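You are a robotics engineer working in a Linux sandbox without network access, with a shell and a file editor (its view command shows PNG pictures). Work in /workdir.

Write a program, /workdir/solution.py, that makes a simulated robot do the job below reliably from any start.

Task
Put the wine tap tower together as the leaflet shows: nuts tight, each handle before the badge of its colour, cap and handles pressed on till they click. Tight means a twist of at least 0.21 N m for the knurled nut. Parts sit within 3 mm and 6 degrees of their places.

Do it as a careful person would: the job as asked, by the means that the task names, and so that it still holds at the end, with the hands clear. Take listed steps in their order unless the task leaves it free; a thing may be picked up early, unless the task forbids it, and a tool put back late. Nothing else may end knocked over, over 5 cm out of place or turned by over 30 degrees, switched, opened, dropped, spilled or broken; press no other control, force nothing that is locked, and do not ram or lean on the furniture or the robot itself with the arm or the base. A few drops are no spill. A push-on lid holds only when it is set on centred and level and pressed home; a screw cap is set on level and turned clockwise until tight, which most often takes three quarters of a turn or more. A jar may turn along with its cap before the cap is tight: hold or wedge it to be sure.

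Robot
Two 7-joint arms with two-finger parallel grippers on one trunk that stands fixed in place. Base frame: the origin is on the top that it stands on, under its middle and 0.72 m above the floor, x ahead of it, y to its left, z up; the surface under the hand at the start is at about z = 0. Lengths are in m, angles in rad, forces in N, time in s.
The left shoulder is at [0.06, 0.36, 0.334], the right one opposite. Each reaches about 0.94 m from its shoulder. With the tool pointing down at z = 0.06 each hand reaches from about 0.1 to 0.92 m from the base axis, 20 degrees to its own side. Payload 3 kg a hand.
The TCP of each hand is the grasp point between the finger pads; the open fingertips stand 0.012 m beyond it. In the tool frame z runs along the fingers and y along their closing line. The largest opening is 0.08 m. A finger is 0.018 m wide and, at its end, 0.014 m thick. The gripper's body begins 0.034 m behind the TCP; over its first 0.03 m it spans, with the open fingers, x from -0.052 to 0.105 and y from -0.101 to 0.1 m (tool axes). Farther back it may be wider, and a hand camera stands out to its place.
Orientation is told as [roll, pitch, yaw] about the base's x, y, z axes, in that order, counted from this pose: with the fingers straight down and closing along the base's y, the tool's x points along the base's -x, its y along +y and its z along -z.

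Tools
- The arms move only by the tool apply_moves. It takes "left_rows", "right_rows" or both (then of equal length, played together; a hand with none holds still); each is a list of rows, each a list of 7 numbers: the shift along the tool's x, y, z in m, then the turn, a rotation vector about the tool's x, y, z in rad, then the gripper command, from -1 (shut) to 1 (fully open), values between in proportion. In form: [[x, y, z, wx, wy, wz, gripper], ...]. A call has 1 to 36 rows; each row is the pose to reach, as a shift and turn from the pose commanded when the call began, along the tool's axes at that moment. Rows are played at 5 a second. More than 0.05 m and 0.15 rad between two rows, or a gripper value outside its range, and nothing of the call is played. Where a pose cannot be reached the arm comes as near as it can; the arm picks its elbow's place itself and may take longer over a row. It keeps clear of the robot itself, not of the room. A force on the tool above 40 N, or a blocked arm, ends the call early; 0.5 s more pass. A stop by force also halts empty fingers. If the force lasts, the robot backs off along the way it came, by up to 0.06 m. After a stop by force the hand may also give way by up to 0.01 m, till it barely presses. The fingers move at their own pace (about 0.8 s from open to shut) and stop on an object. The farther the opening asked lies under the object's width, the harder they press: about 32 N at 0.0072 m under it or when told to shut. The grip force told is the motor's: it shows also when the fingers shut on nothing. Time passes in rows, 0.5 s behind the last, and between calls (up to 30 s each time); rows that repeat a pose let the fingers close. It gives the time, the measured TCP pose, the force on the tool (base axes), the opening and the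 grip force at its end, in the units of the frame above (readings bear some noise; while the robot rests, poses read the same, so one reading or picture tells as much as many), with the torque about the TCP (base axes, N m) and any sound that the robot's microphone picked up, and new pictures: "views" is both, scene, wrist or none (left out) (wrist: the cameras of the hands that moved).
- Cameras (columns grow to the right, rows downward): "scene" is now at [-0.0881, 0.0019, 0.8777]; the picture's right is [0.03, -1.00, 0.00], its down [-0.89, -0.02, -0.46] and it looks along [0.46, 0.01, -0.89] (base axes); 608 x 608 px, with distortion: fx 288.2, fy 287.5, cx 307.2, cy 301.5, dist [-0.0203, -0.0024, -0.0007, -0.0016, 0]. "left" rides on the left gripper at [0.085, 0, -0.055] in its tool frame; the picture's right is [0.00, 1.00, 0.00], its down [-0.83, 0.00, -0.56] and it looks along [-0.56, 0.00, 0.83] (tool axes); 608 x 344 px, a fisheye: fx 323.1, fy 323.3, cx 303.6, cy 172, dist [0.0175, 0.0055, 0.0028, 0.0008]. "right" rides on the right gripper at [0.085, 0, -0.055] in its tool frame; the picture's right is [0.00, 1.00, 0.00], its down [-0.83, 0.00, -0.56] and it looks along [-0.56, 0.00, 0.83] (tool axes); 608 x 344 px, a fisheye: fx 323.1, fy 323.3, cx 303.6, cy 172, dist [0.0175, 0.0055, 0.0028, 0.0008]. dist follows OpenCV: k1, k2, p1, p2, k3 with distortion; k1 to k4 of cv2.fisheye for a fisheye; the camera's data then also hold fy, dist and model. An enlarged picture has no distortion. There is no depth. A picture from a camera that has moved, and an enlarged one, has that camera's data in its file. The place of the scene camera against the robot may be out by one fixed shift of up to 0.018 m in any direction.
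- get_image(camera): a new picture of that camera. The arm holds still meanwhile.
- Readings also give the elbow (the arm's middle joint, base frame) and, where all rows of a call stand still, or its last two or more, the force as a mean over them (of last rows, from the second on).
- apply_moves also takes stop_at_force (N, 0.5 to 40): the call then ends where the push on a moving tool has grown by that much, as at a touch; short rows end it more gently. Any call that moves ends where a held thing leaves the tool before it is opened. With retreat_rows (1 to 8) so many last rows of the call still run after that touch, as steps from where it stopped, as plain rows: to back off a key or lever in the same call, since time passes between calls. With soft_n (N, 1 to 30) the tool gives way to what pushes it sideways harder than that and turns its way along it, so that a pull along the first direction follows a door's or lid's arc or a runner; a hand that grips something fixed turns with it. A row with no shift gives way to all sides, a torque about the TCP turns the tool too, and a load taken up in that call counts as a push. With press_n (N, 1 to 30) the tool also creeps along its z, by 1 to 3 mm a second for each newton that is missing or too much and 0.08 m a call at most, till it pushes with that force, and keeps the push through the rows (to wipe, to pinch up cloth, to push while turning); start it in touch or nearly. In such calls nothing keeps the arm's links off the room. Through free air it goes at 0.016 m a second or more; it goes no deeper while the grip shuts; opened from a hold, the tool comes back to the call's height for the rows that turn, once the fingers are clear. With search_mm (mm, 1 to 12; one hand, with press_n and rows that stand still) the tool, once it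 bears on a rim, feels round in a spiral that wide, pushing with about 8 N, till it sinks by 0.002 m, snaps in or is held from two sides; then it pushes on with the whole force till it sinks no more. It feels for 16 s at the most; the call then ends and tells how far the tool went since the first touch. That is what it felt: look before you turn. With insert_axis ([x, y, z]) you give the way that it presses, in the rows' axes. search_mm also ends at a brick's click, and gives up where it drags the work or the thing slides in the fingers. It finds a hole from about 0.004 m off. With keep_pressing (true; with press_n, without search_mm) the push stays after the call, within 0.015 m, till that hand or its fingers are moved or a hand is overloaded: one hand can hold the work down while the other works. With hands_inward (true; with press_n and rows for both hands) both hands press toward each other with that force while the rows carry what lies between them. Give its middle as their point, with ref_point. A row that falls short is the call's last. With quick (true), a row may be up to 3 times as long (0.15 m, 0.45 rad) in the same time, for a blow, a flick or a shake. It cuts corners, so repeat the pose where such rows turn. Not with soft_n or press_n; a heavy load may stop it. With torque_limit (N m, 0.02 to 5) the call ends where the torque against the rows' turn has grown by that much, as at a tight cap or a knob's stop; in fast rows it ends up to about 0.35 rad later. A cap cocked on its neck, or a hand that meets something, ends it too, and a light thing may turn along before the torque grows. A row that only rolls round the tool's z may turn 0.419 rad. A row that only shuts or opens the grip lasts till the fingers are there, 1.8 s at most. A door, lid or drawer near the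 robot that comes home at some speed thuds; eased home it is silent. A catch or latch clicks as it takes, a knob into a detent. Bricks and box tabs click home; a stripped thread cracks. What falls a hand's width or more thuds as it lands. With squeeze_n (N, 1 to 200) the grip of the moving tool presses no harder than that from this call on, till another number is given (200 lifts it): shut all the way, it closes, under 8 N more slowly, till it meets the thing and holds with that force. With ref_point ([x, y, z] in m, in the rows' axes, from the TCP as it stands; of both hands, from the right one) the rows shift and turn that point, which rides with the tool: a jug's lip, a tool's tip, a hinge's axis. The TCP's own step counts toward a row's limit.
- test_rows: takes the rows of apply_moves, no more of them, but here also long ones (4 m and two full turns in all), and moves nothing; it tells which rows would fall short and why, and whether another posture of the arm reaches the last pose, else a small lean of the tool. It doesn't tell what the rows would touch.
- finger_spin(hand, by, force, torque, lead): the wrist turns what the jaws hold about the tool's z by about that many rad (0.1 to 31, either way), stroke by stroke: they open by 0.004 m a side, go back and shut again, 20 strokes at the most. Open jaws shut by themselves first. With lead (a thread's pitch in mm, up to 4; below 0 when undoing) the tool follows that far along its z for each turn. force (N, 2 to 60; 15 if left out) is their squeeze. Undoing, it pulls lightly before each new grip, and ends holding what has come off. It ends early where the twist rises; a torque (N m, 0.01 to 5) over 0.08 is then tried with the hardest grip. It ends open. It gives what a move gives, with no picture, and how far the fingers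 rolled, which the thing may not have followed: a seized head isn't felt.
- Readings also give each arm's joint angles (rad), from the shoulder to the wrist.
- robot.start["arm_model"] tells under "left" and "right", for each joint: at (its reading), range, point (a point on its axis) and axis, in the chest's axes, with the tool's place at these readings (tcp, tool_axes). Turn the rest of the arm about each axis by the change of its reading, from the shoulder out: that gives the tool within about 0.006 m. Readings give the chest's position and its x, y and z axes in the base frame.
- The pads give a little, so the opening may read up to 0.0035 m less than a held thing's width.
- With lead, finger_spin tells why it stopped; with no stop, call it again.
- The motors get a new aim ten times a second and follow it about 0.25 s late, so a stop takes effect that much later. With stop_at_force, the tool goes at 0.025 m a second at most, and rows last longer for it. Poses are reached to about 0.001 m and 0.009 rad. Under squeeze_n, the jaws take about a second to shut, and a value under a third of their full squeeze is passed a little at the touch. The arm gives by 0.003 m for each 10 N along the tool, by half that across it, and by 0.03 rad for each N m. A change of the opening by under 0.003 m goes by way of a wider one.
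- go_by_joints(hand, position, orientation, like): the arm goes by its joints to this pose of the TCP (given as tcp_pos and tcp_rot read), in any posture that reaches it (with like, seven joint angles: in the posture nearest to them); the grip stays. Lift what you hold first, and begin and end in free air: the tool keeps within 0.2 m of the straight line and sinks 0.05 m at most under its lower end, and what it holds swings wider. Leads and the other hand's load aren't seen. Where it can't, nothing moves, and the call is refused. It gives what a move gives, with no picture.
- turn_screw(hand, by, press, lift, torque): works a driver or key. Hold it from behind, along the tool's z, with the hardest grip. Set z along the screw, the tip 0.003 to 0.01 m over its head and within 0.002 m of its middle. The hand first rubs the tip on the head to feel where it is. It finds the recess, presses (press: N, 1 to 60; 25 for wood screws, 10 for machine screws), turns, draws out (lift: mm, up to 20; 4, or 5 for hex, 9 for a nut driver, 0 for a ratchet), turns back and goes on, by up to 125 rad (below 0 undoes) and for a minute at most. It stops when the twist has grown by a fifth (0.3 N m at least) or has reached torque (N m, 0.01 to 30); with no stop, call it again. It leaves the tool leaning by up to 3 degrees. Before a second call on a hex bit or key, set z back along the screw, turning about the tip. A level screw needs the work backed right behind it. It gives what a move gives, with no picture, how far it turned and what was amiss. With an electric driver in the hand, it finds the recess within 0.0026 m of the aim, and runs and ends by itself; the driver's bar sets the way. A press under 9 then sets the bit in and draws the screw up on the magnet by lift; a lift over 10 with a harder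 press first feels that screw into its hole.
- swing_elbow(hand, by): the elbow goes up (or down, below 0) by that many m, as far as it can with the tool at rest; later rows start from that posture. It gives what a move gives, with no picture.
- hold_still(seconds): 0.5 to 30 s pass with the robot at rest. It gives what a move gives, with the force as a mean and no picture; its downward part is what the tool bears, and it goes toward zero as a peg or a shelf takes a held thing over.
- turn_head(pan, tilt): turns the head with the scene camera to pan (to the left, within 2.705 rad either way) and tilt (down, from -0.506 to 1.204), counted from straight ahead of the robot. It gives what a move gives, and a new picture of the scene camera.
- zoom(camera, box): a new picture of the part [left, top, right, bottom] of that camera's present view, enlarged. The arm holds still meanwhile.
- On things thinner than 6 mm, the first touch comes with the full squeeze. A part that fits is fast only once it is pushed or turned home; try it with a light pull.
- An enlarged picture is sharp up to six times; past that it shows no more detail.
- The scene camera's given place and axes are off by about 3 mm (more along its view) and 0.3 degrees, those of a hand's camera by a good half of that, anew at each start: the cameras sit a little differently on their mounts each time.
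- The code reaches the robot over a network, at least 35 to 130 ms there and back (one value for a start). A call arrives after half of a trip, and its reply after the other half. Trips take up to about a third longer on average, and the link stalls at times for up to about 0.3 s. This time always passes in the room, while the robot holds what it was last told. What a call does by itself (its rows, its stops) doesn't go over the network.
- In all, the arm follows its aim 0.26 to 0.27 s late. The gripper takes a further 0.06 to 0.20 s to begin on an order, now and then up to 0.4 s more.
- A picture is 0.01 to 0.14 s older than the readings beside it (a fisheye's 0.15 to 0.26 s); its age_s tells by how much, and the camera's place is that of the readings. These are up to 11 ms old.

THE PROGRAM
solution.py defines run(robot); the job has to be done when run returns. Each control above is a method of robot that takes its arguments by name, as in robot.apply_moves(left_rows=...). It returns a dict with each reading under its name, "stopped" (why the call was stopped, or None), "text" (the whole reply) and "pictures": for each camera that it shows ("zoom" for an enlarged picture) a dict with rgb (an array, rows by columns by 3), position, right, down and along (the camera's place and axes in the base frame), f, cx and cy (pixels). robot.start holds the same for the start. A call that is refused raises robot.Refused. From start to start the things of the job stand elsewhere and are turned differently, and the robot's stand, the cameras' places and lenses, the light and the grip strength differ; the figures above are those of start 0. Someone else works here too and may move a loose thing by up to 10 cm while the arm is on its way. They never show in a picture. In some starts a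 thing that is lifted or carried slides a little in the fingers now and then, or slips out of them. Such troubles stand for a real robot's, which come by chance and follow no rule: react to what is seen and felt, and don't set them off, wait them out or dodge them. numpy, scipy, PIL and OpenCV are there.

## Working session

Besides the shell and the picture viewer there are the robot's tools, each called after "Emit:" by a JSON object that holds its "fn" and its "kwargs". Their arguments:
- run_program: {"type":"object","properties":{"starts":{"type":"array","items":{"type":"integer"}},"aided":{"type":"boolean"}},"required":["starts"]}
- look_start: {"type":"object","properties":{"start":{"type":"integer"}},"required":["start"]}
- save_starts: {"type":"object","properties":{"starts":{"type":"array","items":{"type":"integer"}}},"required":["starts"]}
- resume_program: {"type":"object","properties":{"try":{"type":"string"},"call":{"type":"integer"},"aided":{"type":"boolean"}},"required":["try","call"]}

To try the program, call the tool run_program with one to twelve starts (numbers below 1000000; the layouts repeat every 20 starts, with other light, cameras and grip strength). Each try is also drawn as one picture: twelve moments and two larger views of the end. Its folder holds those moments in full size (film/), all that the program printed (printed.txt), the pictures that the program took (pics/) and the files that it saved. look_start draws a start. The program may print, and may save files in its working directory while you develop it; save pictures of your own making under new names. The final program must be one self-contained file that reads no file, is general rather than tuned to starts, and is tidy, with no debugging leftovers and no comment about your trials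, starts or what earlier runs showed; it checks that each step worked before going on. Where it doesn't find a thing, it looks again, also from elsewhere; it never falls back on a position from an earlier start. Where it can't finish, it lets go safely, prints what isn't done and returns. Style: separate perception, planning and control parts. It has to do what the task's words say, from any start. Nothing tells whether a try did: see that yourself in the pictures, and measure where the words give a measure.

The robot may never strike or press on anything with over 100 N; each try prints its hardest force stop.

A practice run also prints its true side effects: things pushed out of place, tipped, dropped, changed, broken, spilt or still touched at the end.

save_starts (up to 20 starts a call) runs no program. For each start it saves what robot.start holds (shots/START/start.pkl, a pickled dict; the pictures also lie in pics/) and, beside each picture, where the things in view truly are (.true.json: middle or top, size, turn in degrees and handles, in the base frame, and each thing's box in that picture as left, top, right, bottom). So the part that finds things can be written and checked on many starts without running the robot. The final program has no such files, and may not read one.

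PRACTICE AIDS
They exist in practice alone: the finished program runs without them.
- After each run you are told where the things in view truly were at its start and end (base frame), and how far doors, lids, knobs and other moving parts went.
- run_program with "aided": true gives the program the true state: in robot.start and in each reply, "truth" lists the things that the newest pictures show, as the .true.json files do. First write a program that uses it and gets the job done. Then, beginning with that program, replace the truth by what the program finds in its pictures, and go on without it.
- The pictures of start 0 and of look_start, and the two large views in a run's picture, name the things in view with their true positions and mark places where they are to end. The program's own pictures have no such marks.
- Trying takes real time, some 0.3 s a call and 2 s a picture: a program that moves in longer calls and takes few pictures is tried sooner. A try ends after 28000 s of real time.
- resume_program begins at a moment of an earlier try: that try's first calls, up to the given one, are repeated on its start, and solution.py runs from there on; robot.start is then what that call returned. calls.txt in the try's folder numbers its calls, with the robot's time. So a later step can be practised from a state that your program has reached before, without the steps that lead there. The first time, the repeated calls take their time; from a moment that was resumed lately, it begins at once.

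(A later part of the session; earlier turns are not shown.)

View /workdir/runs/044_start138/film.png

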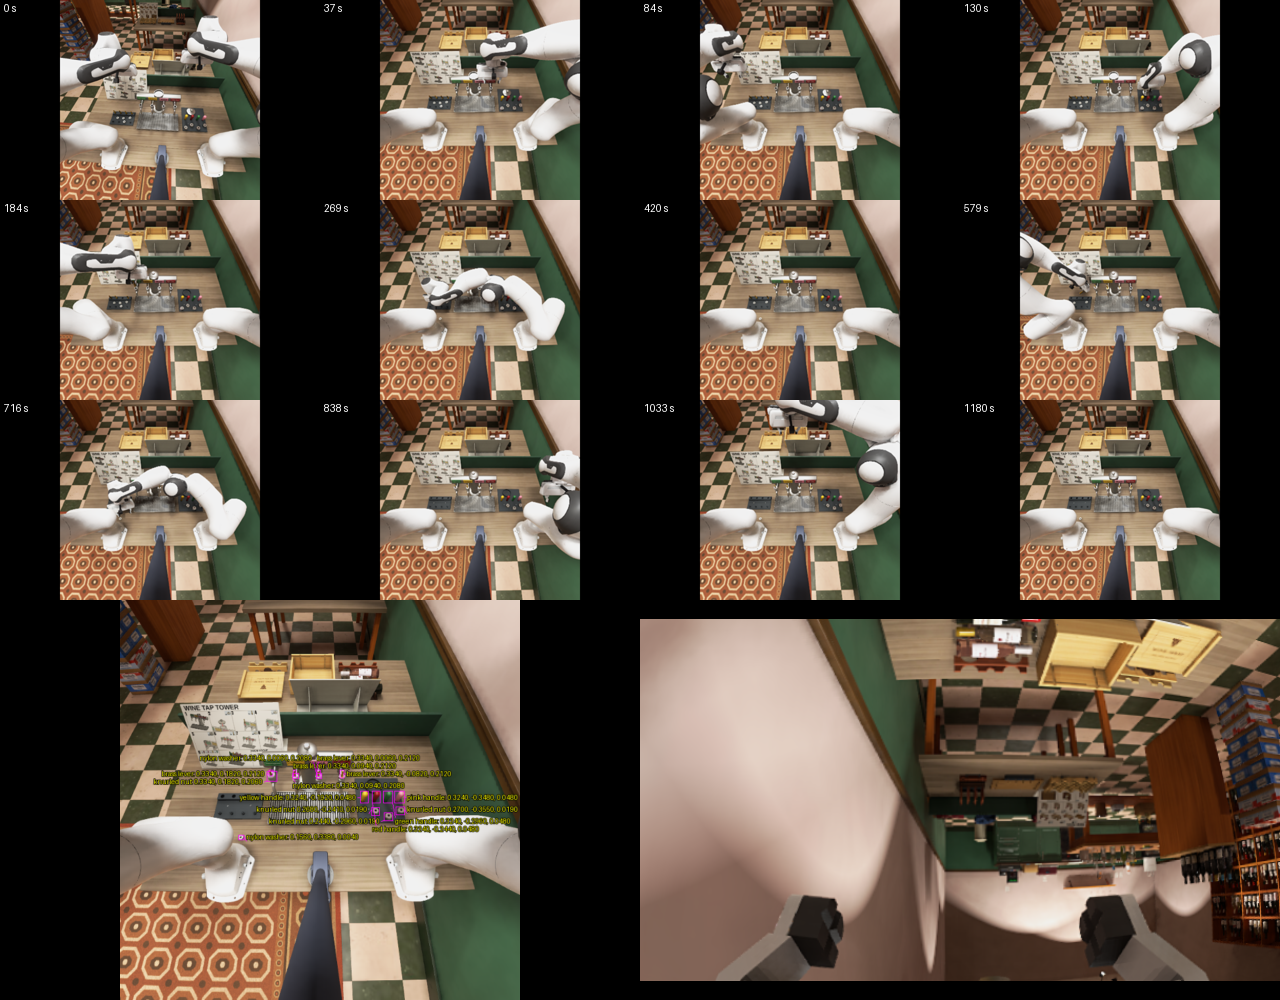

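```bash
cd /workdir && cp solution.py final_044.py && rm -rf src_044 && cp -r src src_044 && sed -n 1,470p src/f_job.py
```

```text
# ======================================================================================
# The job
# ======================================================================================

class Job:
    ATTEMPTS = 20
    WIDE = 0.17         # the radius of a picture that takes in a whole tray
    TWISTS = (0.37, 0.33, 0.3)      # N m, all well over what is asked; the next is taken when the fingers slip

    def __init__(self, robot):
        self.link = Link(robot)
        self.arms = {name: Arm(self.link, name) for name in ("left", "right")}
        self.cameras = Cameras(self.link, self.arms)
        self.world = World({hand: arm.reach for hand, arm in self.arms.items()}, np.array(robot.start["pictures"]["scene"]["position"]))
        self.tower, self.active = None, None
        self.levers = {}        # by the number of the tap
        self.pictures = []      # of the table as it was last known
        self.hints = []         # places where something may have changed since
        self.mirages = []       # parts that were not there when the hand came
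        self.failures = []      # grasps that did not work
        self.stubborn = []      # parts as they lay when a hand did not get hold of them, or did not get them home

    # ---------------------------------------------------------------- getting about

    def reach_any(self, arm, stances):
        """Brings the arm into the first of these stances to which it finds a way. Returns whether there was one."""
        router = Router(arm.reach, max(arm.opening, arm.width), self.world.obstacles(arm.name), arm.load)
        for stance in stances:
            while len(router.barred) < 12 and (route := router.route(arm.stance, stance)):
                barred = arm.travel(route)
                if barred is None:
                    return True
                router.barred.append(barred)
        return False

    def reach(self, arm, *poses):
        """Brings the hand to the first pose, in a stance that suits the others as well."""
        return self.reach_any(arm, arm.reach.stances(poses, self.world.obstacles(arm.name))[:6:2])

    def insist(self, arm, stances):
        """Like reach_any, but where no way is found, the arm backs out along its trail and looks for one from there."""
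        for _ in range(10):
            if self.reach_any(arm, stances):
                return True
            if not (stances and arm.trail):
                break
            arm.go_by_joints(arm.trail.pop())
        return False

    def go(self, arm, *poses):
        if not self.reach(arm, *poses):
            raise Trouble(f"there is no free way for the {arm.name} hand")

    def rest(self, arm):
        pose = arm.reach.rest.pose
        if np.abs(arm.pose - pose).max() > 0.02 and not self.insist(arm, arm.reach.stances([pose], self.world.obstacles(arm.name))[:6:2]):
            raise Trouble(f"the {arm.name} hand finds no way back")
        arm.trail.clear()

    def rest_both(self):
        for arm in self.arms.values():
            self.rest(arm)

    def use(self, hand):
        """That hand's arm, with the other one out of its way."""
        for arm in self.arms.values():
            if arm.name != hand:
                self.rest(arm)
        self.active = self.arms[hand]
        return self.active

    def nearest_hand(self, place):
        return min(self.arms, key=lambda hand: level_gap(self.arms[hand].reach.shoulder, place))

    def look(self, arm, target, radius, known=()):
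        arm.hold(2)
        return self.cameras.view(arm.name, target, radius, known)

    def look_at(self, arm, body, margin):
        """A close picture of a part."""
        shape = body.kind.shape
        stems = [lever for lever in self.levers.values() if body.kind in (WASHER, NUT) and level_gap(lever.foot, body.foot) < 0.01]
        return self.look(arm, body.at((body.sunk + shape.height) / 2), margin + math.hypot(shape.radius, 0.4 * shape.height), stems)

    # ---------------------------------------------------------------- getting to know the room

    def find_tower(self):
        for pan in (0.0, 0.5, -0.5):
            self.cameras.turn_head(pan, 1.1)
            for ahead, aside in ((0.4, 0.0), (0.4, 0.2), (0.4, -0.2), (0.6, 0.0)):
                tower = find_tower(self.cameras.view("scene", turn(pan * UP) @ [ahead, aside, TAP_HEIGHT], 0.27))
                if tower:
                    return tower
        raise Trouble("the tower is not to be seen")

    def calibrate_on(self, tap):
        """Looks at a tap from several sides with the nearer hand. Corrects that hand's camera, and returns the tap."""
        arm = self.use(self.nearest_hand(tap.foot))
        side = math.copysign(1, arm.reach.shoulder[1])
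        self.go(arm, np.array([*(tap.foot + 0.14 * UP), 0.0, 0.45]))
        views = [self.look(arm, tap.foot, 0.045)]
        rims = sweep(views[0], tap, 0.6)
        if not rims:
            raise Trouble(f"the {arm.name} hand's camera does not find the tap")
        tap = rims[0]
        for yaw, pitch, height in ((0.0, 0.6, 0.075), (0.0, 0.1, 0.06), (0.8, 0.0, 0.075), (-1.2, 0.25, 0.08), (-2.5, 0.0, 0.075)):
            if self.reach(arm, np.array([*(tap.foot + height * UP), yaw * side, pitch])):
                views.append(self.look(arm, tap.foot, 0.02))
        self.cameras.errors[arm.name], tap = calibrate(views, tap, [0.002] * 3 + [0.003] * 3, [0.02, 0.02, FIXED])
        return tap

    def measure_rim(self, rim):
        arm = self.use(self.nearest_hand(rim.foot))
        for height, yaw in ((0.09, 0.0), (0.13, 0.5)):
            self.go(arm, np.array([*(rim.foot + height * UP), yaw, 0.4]))
            view = self.look(arm, rim.foot, rim.kind.shape.radius + 0.015)
            start = best_shift(rim, [view], grid(span(0.008, 0.0005), span(0.008, 0.0005), [0]), 0.0005)
            fit = refine(start, [view], [0.002, 0.002, FIXED, FIXED, FIXED, FIXED])
            if fit.score > 0.6:
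                return fit
        raise Trouble(f"a {rim.kind.name} is not where the others say")

    def measure_tower(self):
        self.rest_both()
        rough = self.find_tower()
        self.world.set_tower(rough)
        room = self.cameras.view("scene", rough.column.foot * [1, 1, 0], 0.75)
        self.world.set_leaflet(*find_leaflet(room))
        first, last = self.calibrate_on(rough.taps[0]), self.calibrate_on(rough.taps[-1])
        taps = [replace(first, foot=foot) for foot in np.linspace(first.foot, last.foot, 4)]
        tower = replace(rough, taps=taps)
        middle = (first.foot + last.foot) / 2 + tower.axes @ [COLUMN_SETBACK, 0, COLUMN_HEIGHT - TAP_HEIGHT]
        tower.column = replace(rough.column, foot=middle)
        self.world.set_tower(tower)
        tower.taps[1:3] = [self.measure_rim(tap) for tap in taps[1:3]]
        tower.column = self.measure_rim(tower.column)
        self.world.set_tower(tower)
        self.tower = tower
        self.cameras.shift_head(rough, tower)
        room.correct(self.cameras.errors["scene"])
        self.world.set_leaflet(*find_leaflet(room))

    def round_tower(self, backs, lefts):
        """Places on the table, told from the tower's foot."""
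        return self.tower.column.foot * [1, 1, 0] + grid(backs, lefts, [0]) @ self.tower.axes.T

    def look_twice(self, spot, radius):
        """Two pictures of a spot from different places, if the nearer hand can get them."""
        arm = self.use(self.nearest_hand(spot))
        spot, views = np.array([*spot[:2], PERCH_HEIGHT if spot[2] > ALOFT else 0.02]), []
        for pose in vantages(spot, self.world.obstacles(), self.cameras.lenses[arm.name][1]):
            if (not views or np.linalg.norm(pose[:3] - arm.position) > 0.09) and self.reach(arm, pose):
                arm.set_fingers(0.08)
                views.append(self.look(arm, spot, radius))
                views[-1].screen_off(self.world.screens())
            if len(views) == 2:
                return views
        return None

    def doubts(self, part):
        """How often a part was not to be seen at that place when the hand came."""
        return sum(same_thing(part, other) for other in self.mirages)

    def setbacks(self, part):
        """How often a hand has not got hold of a part at that place."""
        return sum(level_gap(part.middle, other.middle) < 0.008 for other in self.stubborn)

    def survey(self, circles, kinds=KINDS, traces=None):
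        """Looks at the parts within these circles. Kinds of which some are missing are also looked for on their sides."""
        def covered(part, views):
            return part.middle[2] < ALOFT and all(view.shows(view.pixel(part.middle), 1.3 * part.kind.shape.radius * view.scale(part.middle))
                                                 for view in views)

        def unchanged(part):
            return part.kind not in kinds or traces is not None and traces.query(part.middle[:2])[0] > part.kind.leeway

        def note(found, views):
            self.world.note([part for part in found if covered(part, views) and self.doubts(part) < (4 if part.score > SURE else 2)])

        pairs = [views for circle in circles if (views := self.look_twice(*circle))]
        lost = self.world.missing()
        self.world.loose = [part for part in self.world.loose if unchanged(part) or not any(covered(part, views) for views in pairs)]
        for views in pairs:
            note(find_parts(views, [kind for kind in kinds if self.world.spare(kind)], self.world.floor, as_stocked), views)
        lost = [kind for kind in kinds if self.pictures and kind in lost + self.world.missing()]
        for views in pairs:
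            note(find_parts(views, lost, self.world.floor, as_fallen, traces), views)

    def survey_tower(self, traces):
        """Looks for missing long parts on top of the tower, where these points of it have changed."""
        for circle in patches(traces)[:2]:
            kinds = [kind for kind in self.world.missing() if kind.long]
            if kinds and (views := self.look_twice(*circle)):
                self.world.note([part for part in find_parts(views, kinds, self.world.floor, as_perched, cKDTree(traces[:, :2]))
                                 if part.score > SEEN and self.doubts(part) < 2 and not any(same_thing(part, other) for other in self.world.mounted)])

    def take_stock(self):
        """Finds the parts on their trays: roughly with the head's camera, then with those of the hands."""
        self.rest_both()
        sightings = [body.middle for body in apart([body for spot in self.round_tower([-0.1], [0.34, -0.34, 0.0])
                                                    for body in candidates(self.cameras.view("scene", spot, 0.2), KINDS, as_stocked, 0.72)])]
        spots = []
        while sightings:
            group = [place for place in sightings if level_gap(place, sightings[0]) < 0.25]
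            spots.append((np.min(group, axis=0) + np.max(group, axis=0)) / 2)
            sightings = [place for place in sightings[1:] if level_gap(place, spots[-1]) > 0.125]
        self.survey([(spot, self.WIDE) for spot in spots])
        if self.world.missing():
            self.survey([(spot + [0.04, 0, 0], self.WIDE) for spot in spots])
        self.world.add_holders(self.tower)

    def picture_table(self):
        self.rest_both()
        self.pictures = [self.cameras.view("scene", spot, 0.4) for spot in self.round_tower([-0.1], [0.25, -0.35])]

    def review(self):
        """Finds out what has become of the parts since the table was last pictured."""
        def traces(height, places):
            spots = [np.array([*place[:2], height]) + grid(span(0.02, 0.005), span(0.02, 0.005), [0]) for place in places]
            return np.concatenate([changes(old, new, height) for old, new in zip(before, self.pictures)] + spots)

        before, hints, self.hints = self.pictures, self.hints, []
        self.picture_table()
        points = traces(0.015, hints)
        points = points[(np.abs(points[:, 1]) < BENCH_SIDE + 0.02) & (points[:, 0] < BENCH_BACK + 0.02) & (points[:, 0] > 0)]
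        if len(points):
            self.survey(patches(points)[:6], traces=cKDTree(points[:, :2]))
        self.survey_tower(self.world.on_tower(traces(PERCH_HEIGHT, [hint for hint in hints if hint[2] > ALOFT])))
        if hints and self.world.missing():
            self.survey([(hints[-1] * [1, 1, 0], self.WIDE)], self.world.missing())

    def search(self, kind, spots):
        """Sees to it that a part of this kind is known: where a hand has last seen one, or else anywhere on the table."""
        if not self.world.parts(kind):
            self.world.note([part for part in self.stubborn if part.kind is kind and not self.doubts(part)][-1:])
        while not self.world.parts(kind):
            if not spots:
                raise Hopeless(f"no {kind.name} is to be found")
            self.survey([(spots.pop(0), self.WIDE)], self.world.missing())

    # ---------------------------------------------------------------- moving one part

    def confirm(self, arm, part):
        """The part as the hand sees it from just above, provided that the plan for it still holds."""
        seen = find_again(part, self.look_at(arm, part, 0.012), self.world.floor)
        self.world.loose.remove(part)
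        if seen is not None and np.linalg.norm((seen.middle - part.middle) * [1, 1, 0.6]) < 0.003 and seen.axis @ part.axis > 0.96:
            return seen
        if seen is not None and (seen.score > CLEAR or sum(same_thing(part, move.part) for move in self.failures) < 4):
            self.world.loose.append(seen.facing(UP))
            raise Trouble(f"the {part.kind.name} lies otherwise than it seemed to")
        self.mirages.append(part)
        if part.score < SURE or self.doubts(part) < 2:
            self.hints.append(part.middle)
            raise Trouble(f"the {part.kind.name} is no longer where it was")
        return part

    def close_on(self, arm, grasp):
        """Goes round the part from just above it, shuts the fingers and lifts it."""
        pose, name = grasp.pose.copy(), grasp.part.kind.name
        if arm.feel([pose], step=0.004):
            if arm.position[2] > pose[2] + 0.0025:
                raise Trouble(f"the fingers met something on their way round the {name}")
            pose[2] = arm.position[2] + 0.001
        arm.settle(pose)
        load = to_hand(grasp.part.facing(-arm.axes[:, 2]), arm.position, arm.axes)
        arm.set_fingers(Arm.SHUT, squeeze_n=200)
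        if arm.width < Arm.EMPTY + 0.001 or grasp.skew < 0.2 and abs(arm.width - grasp.width) > 0.0035:
            raise Trouble(f"the fingers did not close on the {name}")
        axis = unit(load.axis * [1, 0, 1]) if grasp.skew < 0.75 else load.axis
        arm.load = replace(load, foot=load.at(grasp.station) * [1, 0, 1] - grasp.station * axis, axis=axis)
        if arm.feel([grasp.above], step=0.005, force=15):
            raise Trouble(f"the {name} is stuck")

    def pick(self, plan):
        """Takes up a part. Returns the arm that holds it, and the opening at which its fingers are clear of it."""
        arm = self.use(plan.hand)
        self.failures.append(plan)
        arm.set_fingers(plan.opening)
        if not (self.reach(arm, plan.above, plan.pose) and arm.can_reach(plan.pose)):
            self.stubborn.append(plan.part)
            raise Trouble(f"the {arm.name} arm cannot come down to the {plan.part.kind.name}")
        grasp = plan.adapted(self.confirm(arm, plan.part))
        self.hints.append(grasp.part.middle)
        if abs(grasp.opening - plan.opening) > 0.001:
            arm.set_fingers(grasp.opening)
        opening = arm.opening
        arm.settle(grasp.above)
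        try:
            self.close_on(arm, grasp)
        except Trouble:
            self.stubborn.append(grasp.part)
            self.let_go(arm, opening, grasp.above)
            raise
        self.hints.pop()
        arm.trail = plan.onward[::-1]
        return arm, opening

    def bring(self, arm, opening, goal):
        """Carries the load to just over a seat or a siding."""
        if not self.insist(arm, goal_stances(arm.load, opening, goal, arm.reach, self.world.obstacles(arm.name), arm.pose[3])[:5]):
            raise Trouble(f"there is no way to bring the {arm.load.kind.name} over its place")

    def check_load(self, arm, bias):
        """Sees how the part sits in the fingers now. Returns how far that moves its foot."""
        view = self.look_at(arm, arm.carried, 0.014)
        seen = find_in_hand(arm.carried, view, arm.position, arm.axes, bias)
        moved = np.linalg.norm(seen.foot - arm.carried.foot)
        if seen.score < (0.25 if moved < 0.002 else 0.4):
            raise Trouble(f"the {seen.kind.name} sits badly in the fingers")
        arm.load = to_hand(seen, arm.position, arm.axes)
        return moved

    def insert(self, arm, opening, seat, bias):
        """Lowers the load into the seat. Returns whether it got home; if not, it is drawn out again."""
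        for _ in range(3):
            self.bring(arm, opening, seat)
            if self.check_load(arm, bias) < 0.004:
                break
        waiting, close, entered, home = seat.way_in(arm.load, arm.pose[3])
        beyond = shifted(home, -0.005 * UP)
        self.link.sounds.clear()
        arm.settle(waiting)
        if not arm.feel([close], step=0.005):
            arm.settle(close)
            arm.feel([entered, beyond], step=0.0025)

        def short():
            return arm.position[2] - home[2] > (0.005 if seat.kind.clicks else 0.002) and not self.clicked()

        for reach in (3, 5):
            if short():
                before = arm.position[2]
                arm.press(4, search_mm=reach)
                if before - arm.position[2] > 0.0015 and short():
                    arm.feel([beyond], step=0.0025)
            if not seat.kind.clicks and seat.catches(arm.carried):
                return True
        if seat.kind.clicks and (not short() or seat.catches(arm.carried)) and self.click_home(arm):
            return True
        arm.feel([shifted(arm.pose, (waiting[2] - arm.position[2]) * UP)], step=0.005, force=15)
        return False

    def clicked(self):
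        return any("snap" in sound or "click" in sound for sound in self.link.sounds)

    def click_home(self, arm):
        for force in (12, 20, 28):
            arm.press(force)
            if self.clicked():
                return True
        return False

    def let_go(self, arm, opening, clear=None):
        """Opens the fingers, and takes the hand to a pose that is clear of the part, or else straight up."""
        arm.load = None
        arm.set_fingers(opening)
        arm.move(shifted(arm.pose, 0.05 * UP) if clear is None else clear)

    def set_down(self, arm, opening):
        """Lowers the load until it or the hand rests on something, and lets go."""
        arm.feel([shifted(arm.pose, -(arm.carried.lowest + 0.004) * UP)], step=0.004)
        self.hints.append(arm.carried.middle)
        self.let_go(arm, opening)

    def set_aside(self, arm, opening):
        """Puts the load on a free place or, if there is no way to one, down where the hand is."""
        try:
            self.bring(arm, opening, Siding(self.world, arm.position))
        finally:
            if arm.load is not None:
                self.set_down(arm, opening)

    def draw_out(self, drag):
        """Sets a fingertip on a part and draws it along what it rests on."""
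        arm = self.use(drag.hand)
        self.failures.append(drag)
        self.stubborn.append(drag.part)
        arm.set_fingers(drag.opening)
        self.go(arm, *drag.way)
        arm.settle(drag.above)
        self.world.loose.remove(drag.part)
        self.hints += [drag.part.middle, drag.part.middle + drag.end[:3] - drag.pose[:3]]
        if arm.feel([shifted(drag.pose, -0.009 * UP)], step=0.002):
            arm.wipe(drag.end, 4)
        arm.feel([np.array([*arm.position[:2], *drag.above[2:]])], force=10)

    def make_way(self, parts):
        """Moves one of these parts, which no hand can use as they lie, or else what is in its way, to a free place."""
        for part in sorted(parts, key=self.setbacks):
            move = clearing_move(part, self.world, self.arms, self.failures, self.setbacks(part) // 2)
            if move is not None:
                print(f"  the {move.part.kind.name} is moved to a free place first")
                if isinstance(move, Drag):
                    self.draw_out(move)
                else:
                    self.set_aside(*self.pick(move))
                    self.failures.pop()
                return
        if all(part.score > SURE and self.doubts(part) > 1 for part in parts):
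            raise Hopeless(f"no hand can get at the {parts[0].kind.name}")
        self.mirages += parts
        self.stubborn += parts
        self.hints += [part.middle for part in parts]
        self.world.loose = [part for part in self.world.loose if part not in parts]

    def deliver(self, seat):
        """Takes a part to the seat, or does what has to come first. Returns whether the seat is worth a look afterwards."""
        parts = list(filter(seat.holds, self.world.parts(seat.kind))) or self.world.parts(seat.kind)
        grasp = choose_grasp([part for part in parts if self.setbacks(part) % 5 < 3], seat, self.world, self.arms, self.failures)
        try:
            if grasp is None:
                self.make_way(parts)
                return seat.holds(parts[0])
            arm, opening = self.pick(grasp)
            try:
                if not any(self.insert(arm, opening, seat, bias) for bias in (0.3, 0.12, 0.0)):
                    raise Trouble(f"the {seat.kind.name} does not go home")
            except Trouble as trouble:
                print(f"  {trouble}")
                self.set_aside(arm, opening)
                return False
        except Dropped as drop:
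            print(f"  {drop}")
            self.active.set_fingers(drop.part.kind.grip_width + drop.part.kind.play)
            self.link.call("hold_still", seconds=3)
            return level_gap(drop.part.middle, seat.foot) < 0.03
        self.failures.pop()
        self.let_go(arm, opening)
        return True

    def inspect(self, body):
        """The part at or over that place on the tower, looked for from several sides; None if it is not there."""
        arm, seen = self.active, None
        for yaw in (None, 0.0, 0.9, -0.9):
            if yaw is not None and not self.reach(arm, np.array([*(body.tip + 0.06 * UP), yaw, 0.25])):
                continue
            view = self.look_at(arm, body, 0.018)
            fit = find_mounted(body, view)
            if fit.score > SEEN + 0.05 * (body.kind is WASHER) and view.coloured(fit) > 0.2:
                if in_place(fit, body):
                    return fit
                seen = fit if fit.foot[2] > body.foot[2] else seen
        return seen

    def mount(self, seat):
        """Brings a part to its seat, trying again after mishaps. Returns it as it then sits."""
        spots = list(self.round_tower([0.15, -0.08, -0.3], [0.0, -0.25, 0.25, -0.48, 0.48]))
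        self.mirages, self.stubborn = [], []
        self.picture_table()
        for attempt in range(self.ATTEMPTS):
            try:
                if attempt:
                    self.review()
                self.search(seat.kind, spots)
                self.link.sounds.clear()
                seen = self.inspect(seat.body) if self.deliver(seat) else None
                if seen is not None and in_place(seen, seat.body) and (self.clicked() or not seat.kind.clicks):
                    self.world.mounted.append(seen)
                    return seen
                if seen is not None:
                    self.world.loose.append(seen)
                    self.stubborn.append(seen)
            except Trouble as trouble:
                print(f"  {trouble}")
                if self.active.load is not None:
                    raise
        raise Hopeless(f"the {seat.kind.name} could not be put on")

    # ---------------------------------------------------------------- screwing
```

```bash
cd /workdir && wc -l src/d_plan.py && grep -n "^def \|^class \|    def " src/d_plan.py; tail -42 runs/044_start138/calls.txt | tr '\n' ';'
```

```text
728 src/d_plan.py
5:def tube(start, end, radius, spacing=0.006):
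11:def ball(middle, radius):
16:def block(origin, axes, low, high, spacing=0.006):
21:def fence(origin, axes, low, high, height):
31:class World:
36:    def __init__(self, reaches, head):
48:    def set_tower(self, tower):
65:    def set_leaflet(self, foot, axes):
70:    def add_holders(self, tower):
94:    def obstacles(self, hand=None, without=None):
100:    def floor(self, part):
111:    def screens(self):
116:    def on_tower(self, places):
121:    def parts(self, kind):
124:    def spare(self, kind):
128:    def missing(self):
131:    def note(self, parts):
138:    def free_places(self, near):
151:def row_axes(spots, usual):
160:def to_hand(body, position, axes):
164:def from_hand(load, position, axes):
168:def upright_pitch(load):
173:def between(start, end, step, angle=0.13):
184:def point_room(local, opening, load):
198:def hand_room(position, axes, opening, obstacles, load=None):
209:def room_at(poses, opening, obstacles, load=None):
214:class Stance:
221:class Reach:
230:    def __init__(self, model, chest):
237:    def postures(self, pose):
246:        def splay(bone, other):
265:    def unswung(self, pose):
268:    def build(self, joints):
283:    def bulge(self, start, end):
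288:    def skin_at_rest(self):
295:    def arm_room(self, balls, obstacles):
301:    def slack(self, joints):
304:    def stances(self, poses, obstacles):
316:    def stance_like(self, pose, other):
323:class Router:
331:    def __init__(self, reach, opening, obstacles, load=None):
336:    def rooms(self, joints):
345:    def free(self, start, end, margin):
357:    def climb(self, end, height, margin):
370:    def over(self, start, goal):
379:    def wriggle(self, end):
398:    def shortened(self, way):
404:    def route(self, start, goal):
418:class Seat:
426:    def body(self):
430:    def allows(_kind, skew):
434:    def cost(self, grasp):
441:    def way_in(self, load, yaw):
447:    def choices(self, load, yaw):
450:    def catches(self, part):
454:    def holds(self, part):
458:class Siding:
461:    def __init__(self, world, near):
466:    def allows(kind, skew):
470:    def unrest(load, pitch):
478:    def best_pitch(self, load):
482:    def cost(self, grasp):
485:    def handy(self, place, axis):
490:    def choices(self, load, yaw):
501:def goal_stances(load, opening, goal, reach, obstacles, near):
512:class Move:
518:    def way(self):
521:    def resembles(self, other):
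526:class Grasp(Move):
532:    def __init__(self, part, station, yaw, pitch, cramped, approach):
553:    def adapted(self, part):
559:def grasps(part, goal, obstacles, thorough):
589:class Drag(Move):
592:    def __init__(self, part, top, shift, yaw, pitch, side):
599:    def way(self):
603:def ways_out(part, obstacles):
609:    def openness(shift):
623:def drags(part, obstacles, thorough):
642:def easiest_first(moves, world, arms, failures):
665:def choose_grasp(parts, goal, world, arms, failures, thorough=False):
678:def choose_drag(part, world, arms, failures, thorough=False):
687:def clearing_move(part, world, arms, failures, skip):
701:def stroke_range(place, opening, reach, obstacles):
717:def vantages(target, obstacles, mount):
713 1112.6 s go_by_joints;714 1114.3 s go_by_joints;715 1117.0 s go_by_joints;716 1119.7 s go_by_joints;717 1119.8 s zoom;718 1119.8 s zoom;719 1123.2 s go_by_joints;720 1124.1 s apply_moves;721 1124.2 s zoom;722 1125.8 s go_by_joints;723 1126.7 s apply_moves;724 1126.8 s zoom;725 1133.0 s go_by_joints;726 1135.5 s go_by_joints;727 1136.7 s go_by_joints;728 1137.6 s go_by_joints;729 1139.5 s go_by_joints;730 1140.8 s go_by_joints;731 1142.0 s go_by_joints;732 1143.3 s go_by_joints;733 1144.9 s go_by_joints;734 1146.9 s go_by_joints;735 1149.6 s go_by_joints;736 1149.7 s zoom;737 1149.7 s zoom;738 1153.1 s go_by_joints;739 1154.0 s apply_moves;740 1154.1 s zoom;741 1155.6 s go_by_joints;742 1156.5 s apply_moves;743 1156.6 s zoom;744 1163.7 s go_by_joints;745 1166.0 s go_by_joints;746 1167.2 s go_by_joints;747 1168.2 s go_by_joints;748 1170.1 s go_by_joints;749 1171.4 s go_by_joints;750 1172.6 s go_by_joints;751 1174.0 s go_by_joints;752 1175.8 s go_by_joints;753 1177.7 s go_by_joints;754 1180.4 s go_by_joints;
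```

```bash
cd /workdir && sed -n 28,150p src/d_plan.py && sed -n 183,417p src/d_plan.py
```

```text
BENCH_SIDE, BENCH_BACK = 0.605, 0.72    # the arms keep within these, as a wall may stand beside the bench and a ledge behind it


class World:
    """What is known of the room: the points of all fixed things, the loose parts and the mounted ones."""

    GIVE = 0.003        # flat supports count as this much lower, since the fingertips must come close to them

    def __init__(self, reaches, head):
        self.reaches = reaches
        self.room = [tube(reach.shoulder * [1, 1, 0], reach.shoulder, 0.085, 0.015) for reach in reaches.values()]
        self.room += [tube(np.zeros(3), head + 0.08 * UP, 0.06, 0.02), tube(np.zeros(3), 0.18 * UP, 0.092, 0.015),
                      grid([BENCH_BACK], span(BENCH_SIDE, 0.012), np.linspace(0, 0.16, 14))]
        self.shoulders = {hand: ball(reach.shoulder, 0.125) for hand, reach in reaches.items()}
        self.resting = {hand: reach.skin_at_rest() for hand, reach in reaches.items()}
        self.tower, self.leaflet, self.holders, self.loose, self.mounted = [], [], [], [], []
        self.flats = []     # the drip tray's grid, then the plates of the holders
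        self.berths = []    # the places where a holder takes in the foot of a part
        self.footings = None    # the flats, and the plan of all that stands on the table, to look things up in

    def set_tower(self, tower):
        axes, self.tower = tower.axes, []
        back, left = axes[:, 0], axes[:, 1]
        for tap in tower.taps:
            rim = tap.foot
            self.tower += [tube(rim - 0.015 * UP, rim, 0.011, 0.004), tube(rim - 0.05 * UP, rim - 0.012 * UP, 0.015),
                           tube(rim - 0.027 * UP, rim - 0.027 * UP + 0.07 * back, 0.016),
                           block(rim, axes, (-0.041, -0.008, -0.078), (-0.024, 0.008, -0.035)),
                           block(rim, axes, (-0.030, -0.008, -0.050), (-0.010, 0.008, -0.028)),
                           block(rim, axes, (0.052, -0.037, -0.012), (0.060, 0.037, 0.025))]
        top = tower.column.foot
        base, bar = top * [1, 1, 0], top - 0.054 * UP
        drip_tray = (-0.220, -0.180), (-0.062, 0.180)
        self.tower += [tube(base, top, 0.038, 0.008), tube(bar - 0.176 * left, bar + 0.176 * left, 0.034, 0.008),
                       tube(base, base + (0.005 - self.GIVE) * UP, 0.056, 0.008), fence(base, axes, *drip_tray, 0.018 - self.GIVE / 2)]
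        self.flats = [block(base + (0.0125 - self.GIVE) * UP, axes, *((*corner, 0) for corner in drip_tray), 0.008)]

    def set_leaflet(self, foot, axes):
        """The sheet, and the space under it, where its stand is."""
        sheet = block(foot, axes, (-0.002, -LEAFLET_WIDTH / 2, 0), (-0.002, LEAFLET_WIDTH / 2, LEAFLET_LENGTH), 0.01)
        self.leaflet = [sheet, np.linspace(sheet[::7], sheet[::7] * [1, 1, 0], 8).reshape(-1, 3)]

    def add_holders(self, tower):
        """The trays, which are where the parts stand in them."""
        standing = [part for part in self.loose if part.tilt < 0.1]
        self.berths = [part.foot for part in standing]
        levers = [part.foot * [1, 1, 0] for part in standing if part.kind is LEVER]
        handles = [part.foot * [1, 1, 0] for part in standing if part.kind.shape is HANDLE_SHAPE]
        plate = TRAY_HEIGHT - self.GIVE
        axes = row_axes(levers, tower.axes)
        for spot in levers:
            peg = spot - 0.080 * axes[:, 0]
            inward = spot + 0.008 * unit(np.mean(levers, axis=0) - spot + 1e-9)
            self.flats.append(block(spot, axes, (-0.104, -0.026, plate), (0.024, 0.026, plate)))
            self.holders += [block(inward, axes, (-0.015, -0.026, 0.016), (0.015, 0.026, 0.022), 0.005),
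                             tube(peg + TRAY_HEIGHT * UP, peg + (0.016 - self.GIVE / 2) * UP, 0.0078, 0.003),
                             tube(peg + 0.016 * UP, peg + 0.024 * UP, 0.004, 0.003)]
        axes = row_axes(handles, tower.axes)
        for spot in handles:
            self.flats.append(block(spot, axes, (-0.104, -0.026, plate), (0.124, 0.026, plate)))
            self.holders.append(tube(spot + TRAY_HEIGHT * UP, spot + 0.020 * UP, 0.004, 0.003))
        ring = skin(np.array([(0.035, 0.0), (0.041, 0.0), (0.041, 0.009), (0.035, 0.009)]), 0.005)
        self.holders += [part.foot + ring for part in standing if part.kind is CAP]
        fixed = np.concatenate(self.room + self.tower + self.flats + self.holders)
        self.footings = cKDTree(np.concatenate(self.flats)), cKDTree(fixed[fixed[:, 2] < 0.03, :2])

    def obstacles(self, hand=None, without=None):
        """All points but those of one body; if they are for a hand, also its own shoulder and the other arm at rest."""
        bodies = [body.skin for body in self.loose + self.mounted if body is not without]
        arms = [self.shoulders[name] if name == hand else self.resting[name] for name in self.resting if hand]
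        return cKDTree(np.concatenate(self.room + self.tower + self.leaflet + self.flats + self.holders + bodies + arms))

    def floor(self, part):
        """The least and the greatest height at which a part can rest where it is: on a tray, on the bare table or on something else."""
        if self.footings is None:
            return 0.0, math.inf
        middle = part.middle
        flats, others = self.footings
        near = flats.data[flats.query_ball_point(middle * [1, 1, 0], 0.012, p=math.inf)]
        if len(near) and np.ptp(near[:, :2], axis=0).min() > 0.014 and not part.kind.long:
            return near[0, 2] + self.GIVE, math.inf
        return 0.0, 0.0 if middle[2] < ALOFT and others.query(middle[:2])[0] > part.kind.leeway + part.kind.shape.radius else math.inf

    def screens(self):
        """The points of all that may hide something on the table."""
        points = np.concatenate(self.tower + self.leaflet[:1] + [body.skin for body in self.mounted])
        return points[points[:, 2] > 0.03]

    def on_tower(self, places):
        """Those of the places that lie on or close by the top of the tower."""
        points = np.concatenate(self.tower)
        return places[cKDTree(points[points[:, 2] > 0.17, :2]).query(places[:, :2])[0] < 0.015]

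    def parts(self, kind):
        return [part for part in self.loose if part.kind is kind]

    def spare(self, kind):
        """How many parts of this kind have to be loose."""
        return kind.count - sum(part.kind is kind for part in self.mounted)

    def missing(self):
        return [kind for kind in KINDS if len(self.parts(kind)) < self.spare(kind)]

    def note(self, parts):
        """Takes in sightings. Of each kind only so many are believed as there can be."""
        for part in parts if self.berths else ():
            part.sunk *= part.foot[2] > ALOFT or any(level_gap(part.foot, berth) < 0.006 for berth in self.berths)
        self.loose = apart(self.loose + parts)
        self.loose = [part for kind in KINDS for part in self.parts(kind)[:self.spare(kind)]]

    def free_places(self, near):
        """Other, bare places on the table, the best first: not far off, and with nothing tall about."""
        points = self.obstacles().data
        places = grid(np.arange(0.12, BENCH_BACK - 0.1, 0.02), span(BENCH_SIDE - 0.15, 0.02), [0])
        bare, roomy = (cKDTree(points[(points[:, 2] > height) & (points[:, 2] < 0.25)] * [1, 1, 0]).query(places)[0] for height in (0, 0.04))
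        costs = np.linalg.norm(places - near * [1, 1, 0], axis=1) - 8 * np.minimum(roomy, 0.16) - 4 * np.minimum(bare, 0.08)
        chosen = []
        for place in places[[index for index in np.argsort(costs) if bare[index] > 0.055]]:
            if level_gap(place, near) > 0.05 and all(level_gap(place, other) > 0.12 for other in chosen):
                chosen.append(place)
        return chosen[:4]



def point_room(local, opening, load):
    """The least distance of the hand and its load from points that are told in the tool's axes."""
    low, high = hand_blocks(opening)
    x, y, z = local.T
    x, y, z = local = local[(np.abs(y) < 0.146) & (np.abs(x - 0.02) < 0.13) & (np.abs(z + 0.035) < 0.155)].T
    squares = sum(np.maximum(np.maximum(a[:, None] - along, along - b[:, None]), 0) ** 2 for a, along, b in zip(low.T, (x, np.abs(y), z), high.T))
    gap = math.sqrt(squares.min(initial=AMPLE ** 2))
    if load is None:
        return gap
    heights = (local.T - load.middle) @ load.axis
    radii = np.linalg.norm(local.T - load.middle - heights[:, None] * load.axis, axis=1)
    return np.hypot(np.maximum(np.abs(heights) - load.kind.shape.height / 2, 0), np.maximum(radii - load.kind.shape.radius, 0)).min(initial=gap)


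def hand_room(position, axes, opening, obstacles, load=None):
    """The least distance of the hand and its load from the obstacles, the table and the sides of the bench."""
    if point_room((obstacles.data[::13] - position) @ axes, opening, None) == 0:     # most clashes show in a sample
        return 0.0
    low, high = hand_blocks(opening)
    corners = low + CORNERS * (high - low)
    corners = position + np.concatenate([corners, corners * [1, -1, 1]]) @ axes.T
    return min(point_room(obstacles.data @ axes - position @ axes, opening, load),
               corners[..., 2].min() + World.GIVE, BENCH_SIDE - np.abs(corners[..., 1]).max())


def room_at(poses, opening, obstacles, load=None):
    return min(hand_room(pose[:3], tool_axes(pose), opening, obstacles, load) for pose in poses)


@dataclass(eq=False)
class Stance:
    """A pose of the hand with the joint angles in which the arm takes it, and how ill they suit the arm."""
    pose: np.ndarray
    joints: np.ndarray
    strain: float = 0.0


class Reach:
    """The build of one arm. Each joint turns the axis of the joint before it into that of the joint after it."""

    UPPER_ARM, FOREARM, ELBOW, WRIST, HAND = 0.316, 0.384, 0.0825, 0.088, 0.207
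    TRUNK = 0.10    # the robot keeps its elbows at least this far from its middle
    # How far the wrist is swung round the hand's axis, from the side that faces the shoulder, and whether it is bent the usual way.
    BENDS, SWINGS = grid([1, -1], span(1.2, 0.075)).T[..., None]
    RADII = np.array([0.062, 0.062, 0.063, 0.06, 0.05, 0.047, 0.06, 0.056, 0.054, 0.05, 0.05])

    def __init__(self, model, chest):
        self.shoulder = np.array(model["point"][1]) + chest
        self.limits = np.array(model["range"])
        self.mirror = math.copysign(1, model["axis"][0][2])
        self.senses = np.where(np.arange(7) % 2, 1, self.mirror)
        self.rest = self.unswung(np.array([*(self.shoulder + [0.42, 0, 0.46]), 0.0, -0.7]))

    def postures(self, pose):
        """The joint angles for a pose, one row for each swing; not numbers where there are none."""
        _, across, along = tool_axes(pose).T
        end = pose[:3] - self.HAND * along
        wrist = swung(unit(cross(along, self.shoulder - end)), along, self.SWINGS)
        aside = cross(wrist, along)
        back = self.shoulder - end - self.WRIST * aside
        stretch, back = np.sqrt(dot(back, back)), unit(back)

        def splay(bone, other):
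            """The angle between a bone and the line from shoulder to wrist."""
            cosine = (stretch ** 2 + bone ** 2 - other ** 2) / (2 * stretch * math.hypot(bone, self.ELBOW))
            return np.arccos(cosine) + math.atan2(self.ELBOW, bone)

        with np.errstate(invalid="ignore"):
            up, out = -dot(back, along), dot(back, aside)
            bend = np.arctan2(out, up) - self.BENDS * np.arccos(np.cos(splay(self.FOREARM, self.UPPER_ARM)) / np.hypot(up, out))
            forearm = swung(along, wrist, -bend)
            elbow = unit(cross(forearm, back))
            upper_arm = swung(-back, elbow, -splay(self.UPPER_ARM, self.FOREARM))
        shoulder = unit(cross(UP, upper_arm) + 1e-6 * elbow)
        shoulder *= np.sign(dot(shoulder, elbow))
        axes = np.stack(np.broadcast_arrays([0, 1, 0], UP, shoulder, upper_arm, elbow, forearm, wrist, along, across), axis=1)
        before, own, after = axes[:, :-2], axes[:, 1:-1], axes[:, 2:]
        angles = np.arctan2(dot(cross(before, after), own), dot(before, after))[..., 0] * self.senses
        middle = self.limits.mean(axis=1)
        return middle + wrapped(angles - middle)

    def unswung(self, pose):
        return Stance(pose, self.postures(pose)[len(self.SWINGS) // 4])

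    def build(self, joints):
        """For each row of joint angles: the tool's place, its axes, and the middles of balls that cover the arm."""
        axes = [np.array([0.0, 1.0, 0.0]), UP]
        for angle in (joints * self.senses).T:
            axes.append(swung(axes[-2], axes[-1], angle[:, None]))
        upper_arm, elbow_axis, forearm, wrist_axis, along, across = axes[3:]
        elbow = self.shoulder + self.UPPER_ARM * upper_arm + self.ELBOW * cross(elbow_axis, upper_arm)
        wrist = elbow + self.FOREARM * forearm - self.ELBOW * cross(elbow_axis, forearm)
        end = wrist - self.WRIST * cross(wrist_axis, along)
        bulge = self.mirror * wrist_axis
        balls = [elbow + 0.055 * elbow_axis, elbow - 0.055 * elbow_axis, wrist - 0.30 * forearm, wrist - 0.22 * forearm,
                 wrist - 0.16 * forearm + 0.06 * bulge, wrist - 0.08 * forearm + 0.08 * bulge, wrist + 0.07 * bulge, wrist,
                 end, end - 0.04 * along, end + 0.06 * along]
        return end + self.HAND * along, np.stack([cross(across, along), across, along], axis=-1), np.stack(balls, axis=1)

    def bulge(self, start, end):
        """How far the tool strays from the straight line when all joints turn evenly."""
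        places = self.build(np.linspace(start, end, 12))[0]
        return np.linalg.norm(places - np.linspace(places[0], places[-1], 12), axis=1).max()

    def skin_at_rest(self):
        """Points all over shoulder, arm and hand, with some margin."""
        position, axes, balls = (each[0] for each in self.build(self.rest.joints[None]))
        return np.concatenate([tube(self.shoulder - [0, 0.135, 0], self.shoulder + [0, 0.135, 0], 0.065, 0.015),
                               tube(self.shoulder, balls[:2].mean(axis=0), 0.08, 0.02), *map(ball, balls, self.RADII + 0.02),
                               block(position, axes, (-0.07, -0.12, -0.15), (0.125, 0.12, 0.025), 0.025)])

    def arm_room(self, balls, obstacles):
        gaps = np.minimum(balls[..., 2], BENCH_SIDE - np.abs(balls[..., 1]))
        gaps[:, :2] = np.minimum(gaps[:, :2], np.linalg.norm(balls[:, :2, :2], axis=-1) - self.TRUNK)
        gaps = np.minimum(gaps, obstacles.query(balls, distance_upper_bound=AMPLE + self.RADII.max())[0])
        return np.minimum((gaps - self.RADII).min(axis=1), AMPLE)

    def slack(self, joints):
        return np.minimum(joints - self.limits[:, 0], self.limits[:, 1] - joints).min(axis=-1)

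    def stances(self, poses, obstacles):
        """The stances for the first pose from which the arm can go on to the others, the easiest first."""
        postures = np.array([self.postures(pose) for pose in poses])
        slack = self.slack(postures).min(axis=0)
        twists = (self.BENDS * np.abs(self.SWINGS) + 1.5 * (1 - self.BENDS))[:, 0]
        twists, postures, slack = twists[slack > 0.04], postures[:, slack > 0.04], slack[slack > 0.04]
        if not len(twists):
            return []
        room = np.min([self.arm_room(self.build(joints)[2], obstacles) for joints in postures], axis=0)
        strains = 0.4 * twists + 0.15 * np.abs(postures[0, :, 2]) + 3 * np.maximum(0.16 - slack, 0) + 25 * np.maximum(0.025 - room, 0)
        return [Stance(poses[0], postures[0, index], strains[index]) for index in np.argsort(strains) if room[index] > 0.005]

    def stance_like(self, pose, other):
        """The stance for a pose that differs least from the other one, or None."""
        postures = self.postures(pose)
        postures = postures[self.slack(postures) > 0.04]
        return Stance(pose, postures[np.linalg.norm(postures - other.joints, axis=1).argmin()]) if len(postures) else None


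class Router:
    """Finds a way aside, up, across and down, on each leg of which all joints turn evenly."""

    LEAST_HEIGHT = 0.17     # of the hand on its way across: over any part that stands on the table
    ASIDE = [np.zeros(5)] + [np.array([*(distance * heading), 0, pitch])
                             for distance, pitch in ((0, 0.3), (0.035, 0), (0.07, 0), (0.07, 0.3), (0.12, 0))
                             for heading in headings(8 if distance else 1, math.pi / 2)]

    def __init__(self, reach, opening, obstacles, load=None):
        self.reach, self.opening, self.obstacles, self.load = reach, opening, obstacles, load
        self.known, self.ends = {}, []
        self.barred = []    # stances that the arm did not get to

    def rooms(self, joints):
        """The tool's place and the room round arm, hand and load, for each row of joint angles in turn."""
        for angles, position, axes, balls in zip(joints, *self.reach.build(joints)):
            key = angles.round(4).tobytes()
                self.known[key] = min(self.reach.arm_room(balls[None], self.obstacles)[0],
                                      hand_room(position, axes, self.opening, self.obstacles, self.load))
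            yield position, self.known[key]

    def free(self, start, end, margin):
        """Whether a leg keeps that margin; near the ends of the way it need only be no worse off than they are."""
        if any(np.abs(end.joints - stance.joints).max() < 0.12 for stance in self.barred):
            return False
        count = math.ceil(max(np.linalg.norm(end.pose[:3] - start.pose[:3]) / 0.012, np.abs(end.joints - start.joints).max() / 0.06))
        floor = min(start.pose[2], end.pose[2]) - 0.035
        for position, room in self.rooms(np.linspace(start.joints, end.joints, count + 1)[1:]):
            near_ends = min(there - 0.0015 + 0.15 * np.linalg.norm(position - place) for place, there in self.ends)
            if position[2] < floor or room < min(margin, max(near_ends, 1e-4 if self.ends[0][1] > 0.001 else near_ends)):
                return False
        return True

    def climb(self, end, height, margin):
        if end.pose[2] >= height:
            return [end]
        for shift in self.ASIDE:
            way = [end]
            for pose in [end.pose + shift] * bool(shift.any()) + [shifted(end.pose + shift, (height - end.pose[2]) * UP)]:
                way.append(self.reach.stance_like(pose, way[-1]))
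                if way[-1] is None or not self.free(*way[-2:], margin):
                    break
            else:
                return way
        return None

    def over(self, start, goal):
        for margin in (0.02, 0.012, 0.006):
            for height in np.arange(np.clip(min(start.pose[2], goal.pose[2]), self.LEAST_HEIGHT, 0.45), 0.5, 0.04):
                up = self.climb(start, height, margin)
                down = up and self.climb(goal, height, margin)
                if down and self.free(up[-1], down[-1], margin):
                    return up[1:] + down[::-1]
        return None

    def wriggle(self, end):
        """Stances that lead from a tight place to one with open air above it, found step by step; or None."""
        steps = np.concatenate([np.diag([0.012, 0.006, 0.008, 0.08, 0.07]) * sign for sign in (1, -1)])
        steps[:, :3] = steps[:, :3] @ turn(end.pose[3] * UP).T
        queue, tried = [(0.0, 0, [end])], {(end.pose + 1e-6).round(4).tobytes()}
        while queue and len(tried) < 1500:
            way = heapq.heappop(queue)[2]
            above = self.reach.stance_like(shifted(way[-1].pose, max(0.02, 0.33 - way[-1].pose[2]) * UP), way[-1])
            if above and self.free(way[-1], above, 0.006):
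                return self.shortened(way)
            for pose in way[-1].pose + steps:
                if (key := (pose + 1e-6).round(4).tobytes()) not in tried:
                    tried.add(key)
                    stance = self.reach.stance_like(pose, way[-1])
                    if stance and self.free(way[-1], stance, 0.003):
                        (_, room), = self.rooms(stance.joints[None])
                        heapq.heappush(queue, (-level_gap(pose, end.pose) - 0.5 * pose[2] - 2 * room, len(tried), way + [stance]))
        return None

    def shortened(self, way):
        if len(way) < 3:
            return way
        farthest = next(index for index in range(len(way) - 1, 0, -1) if self.free(way[0], way[index], 0.003))
        return way[:1] + self.shortened(way[farthest:])

    def route(self, start, goal):
        """The stances that lead from start (left out) to goal, or None."""
        self.ends = list(self.rooms(np.array([start.joints, goal.joints])))
        if self.ends[1][1] <= 0 or goal in self.barred:
            return None
        if way := self.over(start, goal):
            return way
        into = self.wriggle(goal)
        out = into and self.wriggle(start)
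        way = out and len(out + into) > 2 and self.over(out[-1], into[-1])
        return out[1:] + way + into[-2::-1] if way else None


@dataclass
```

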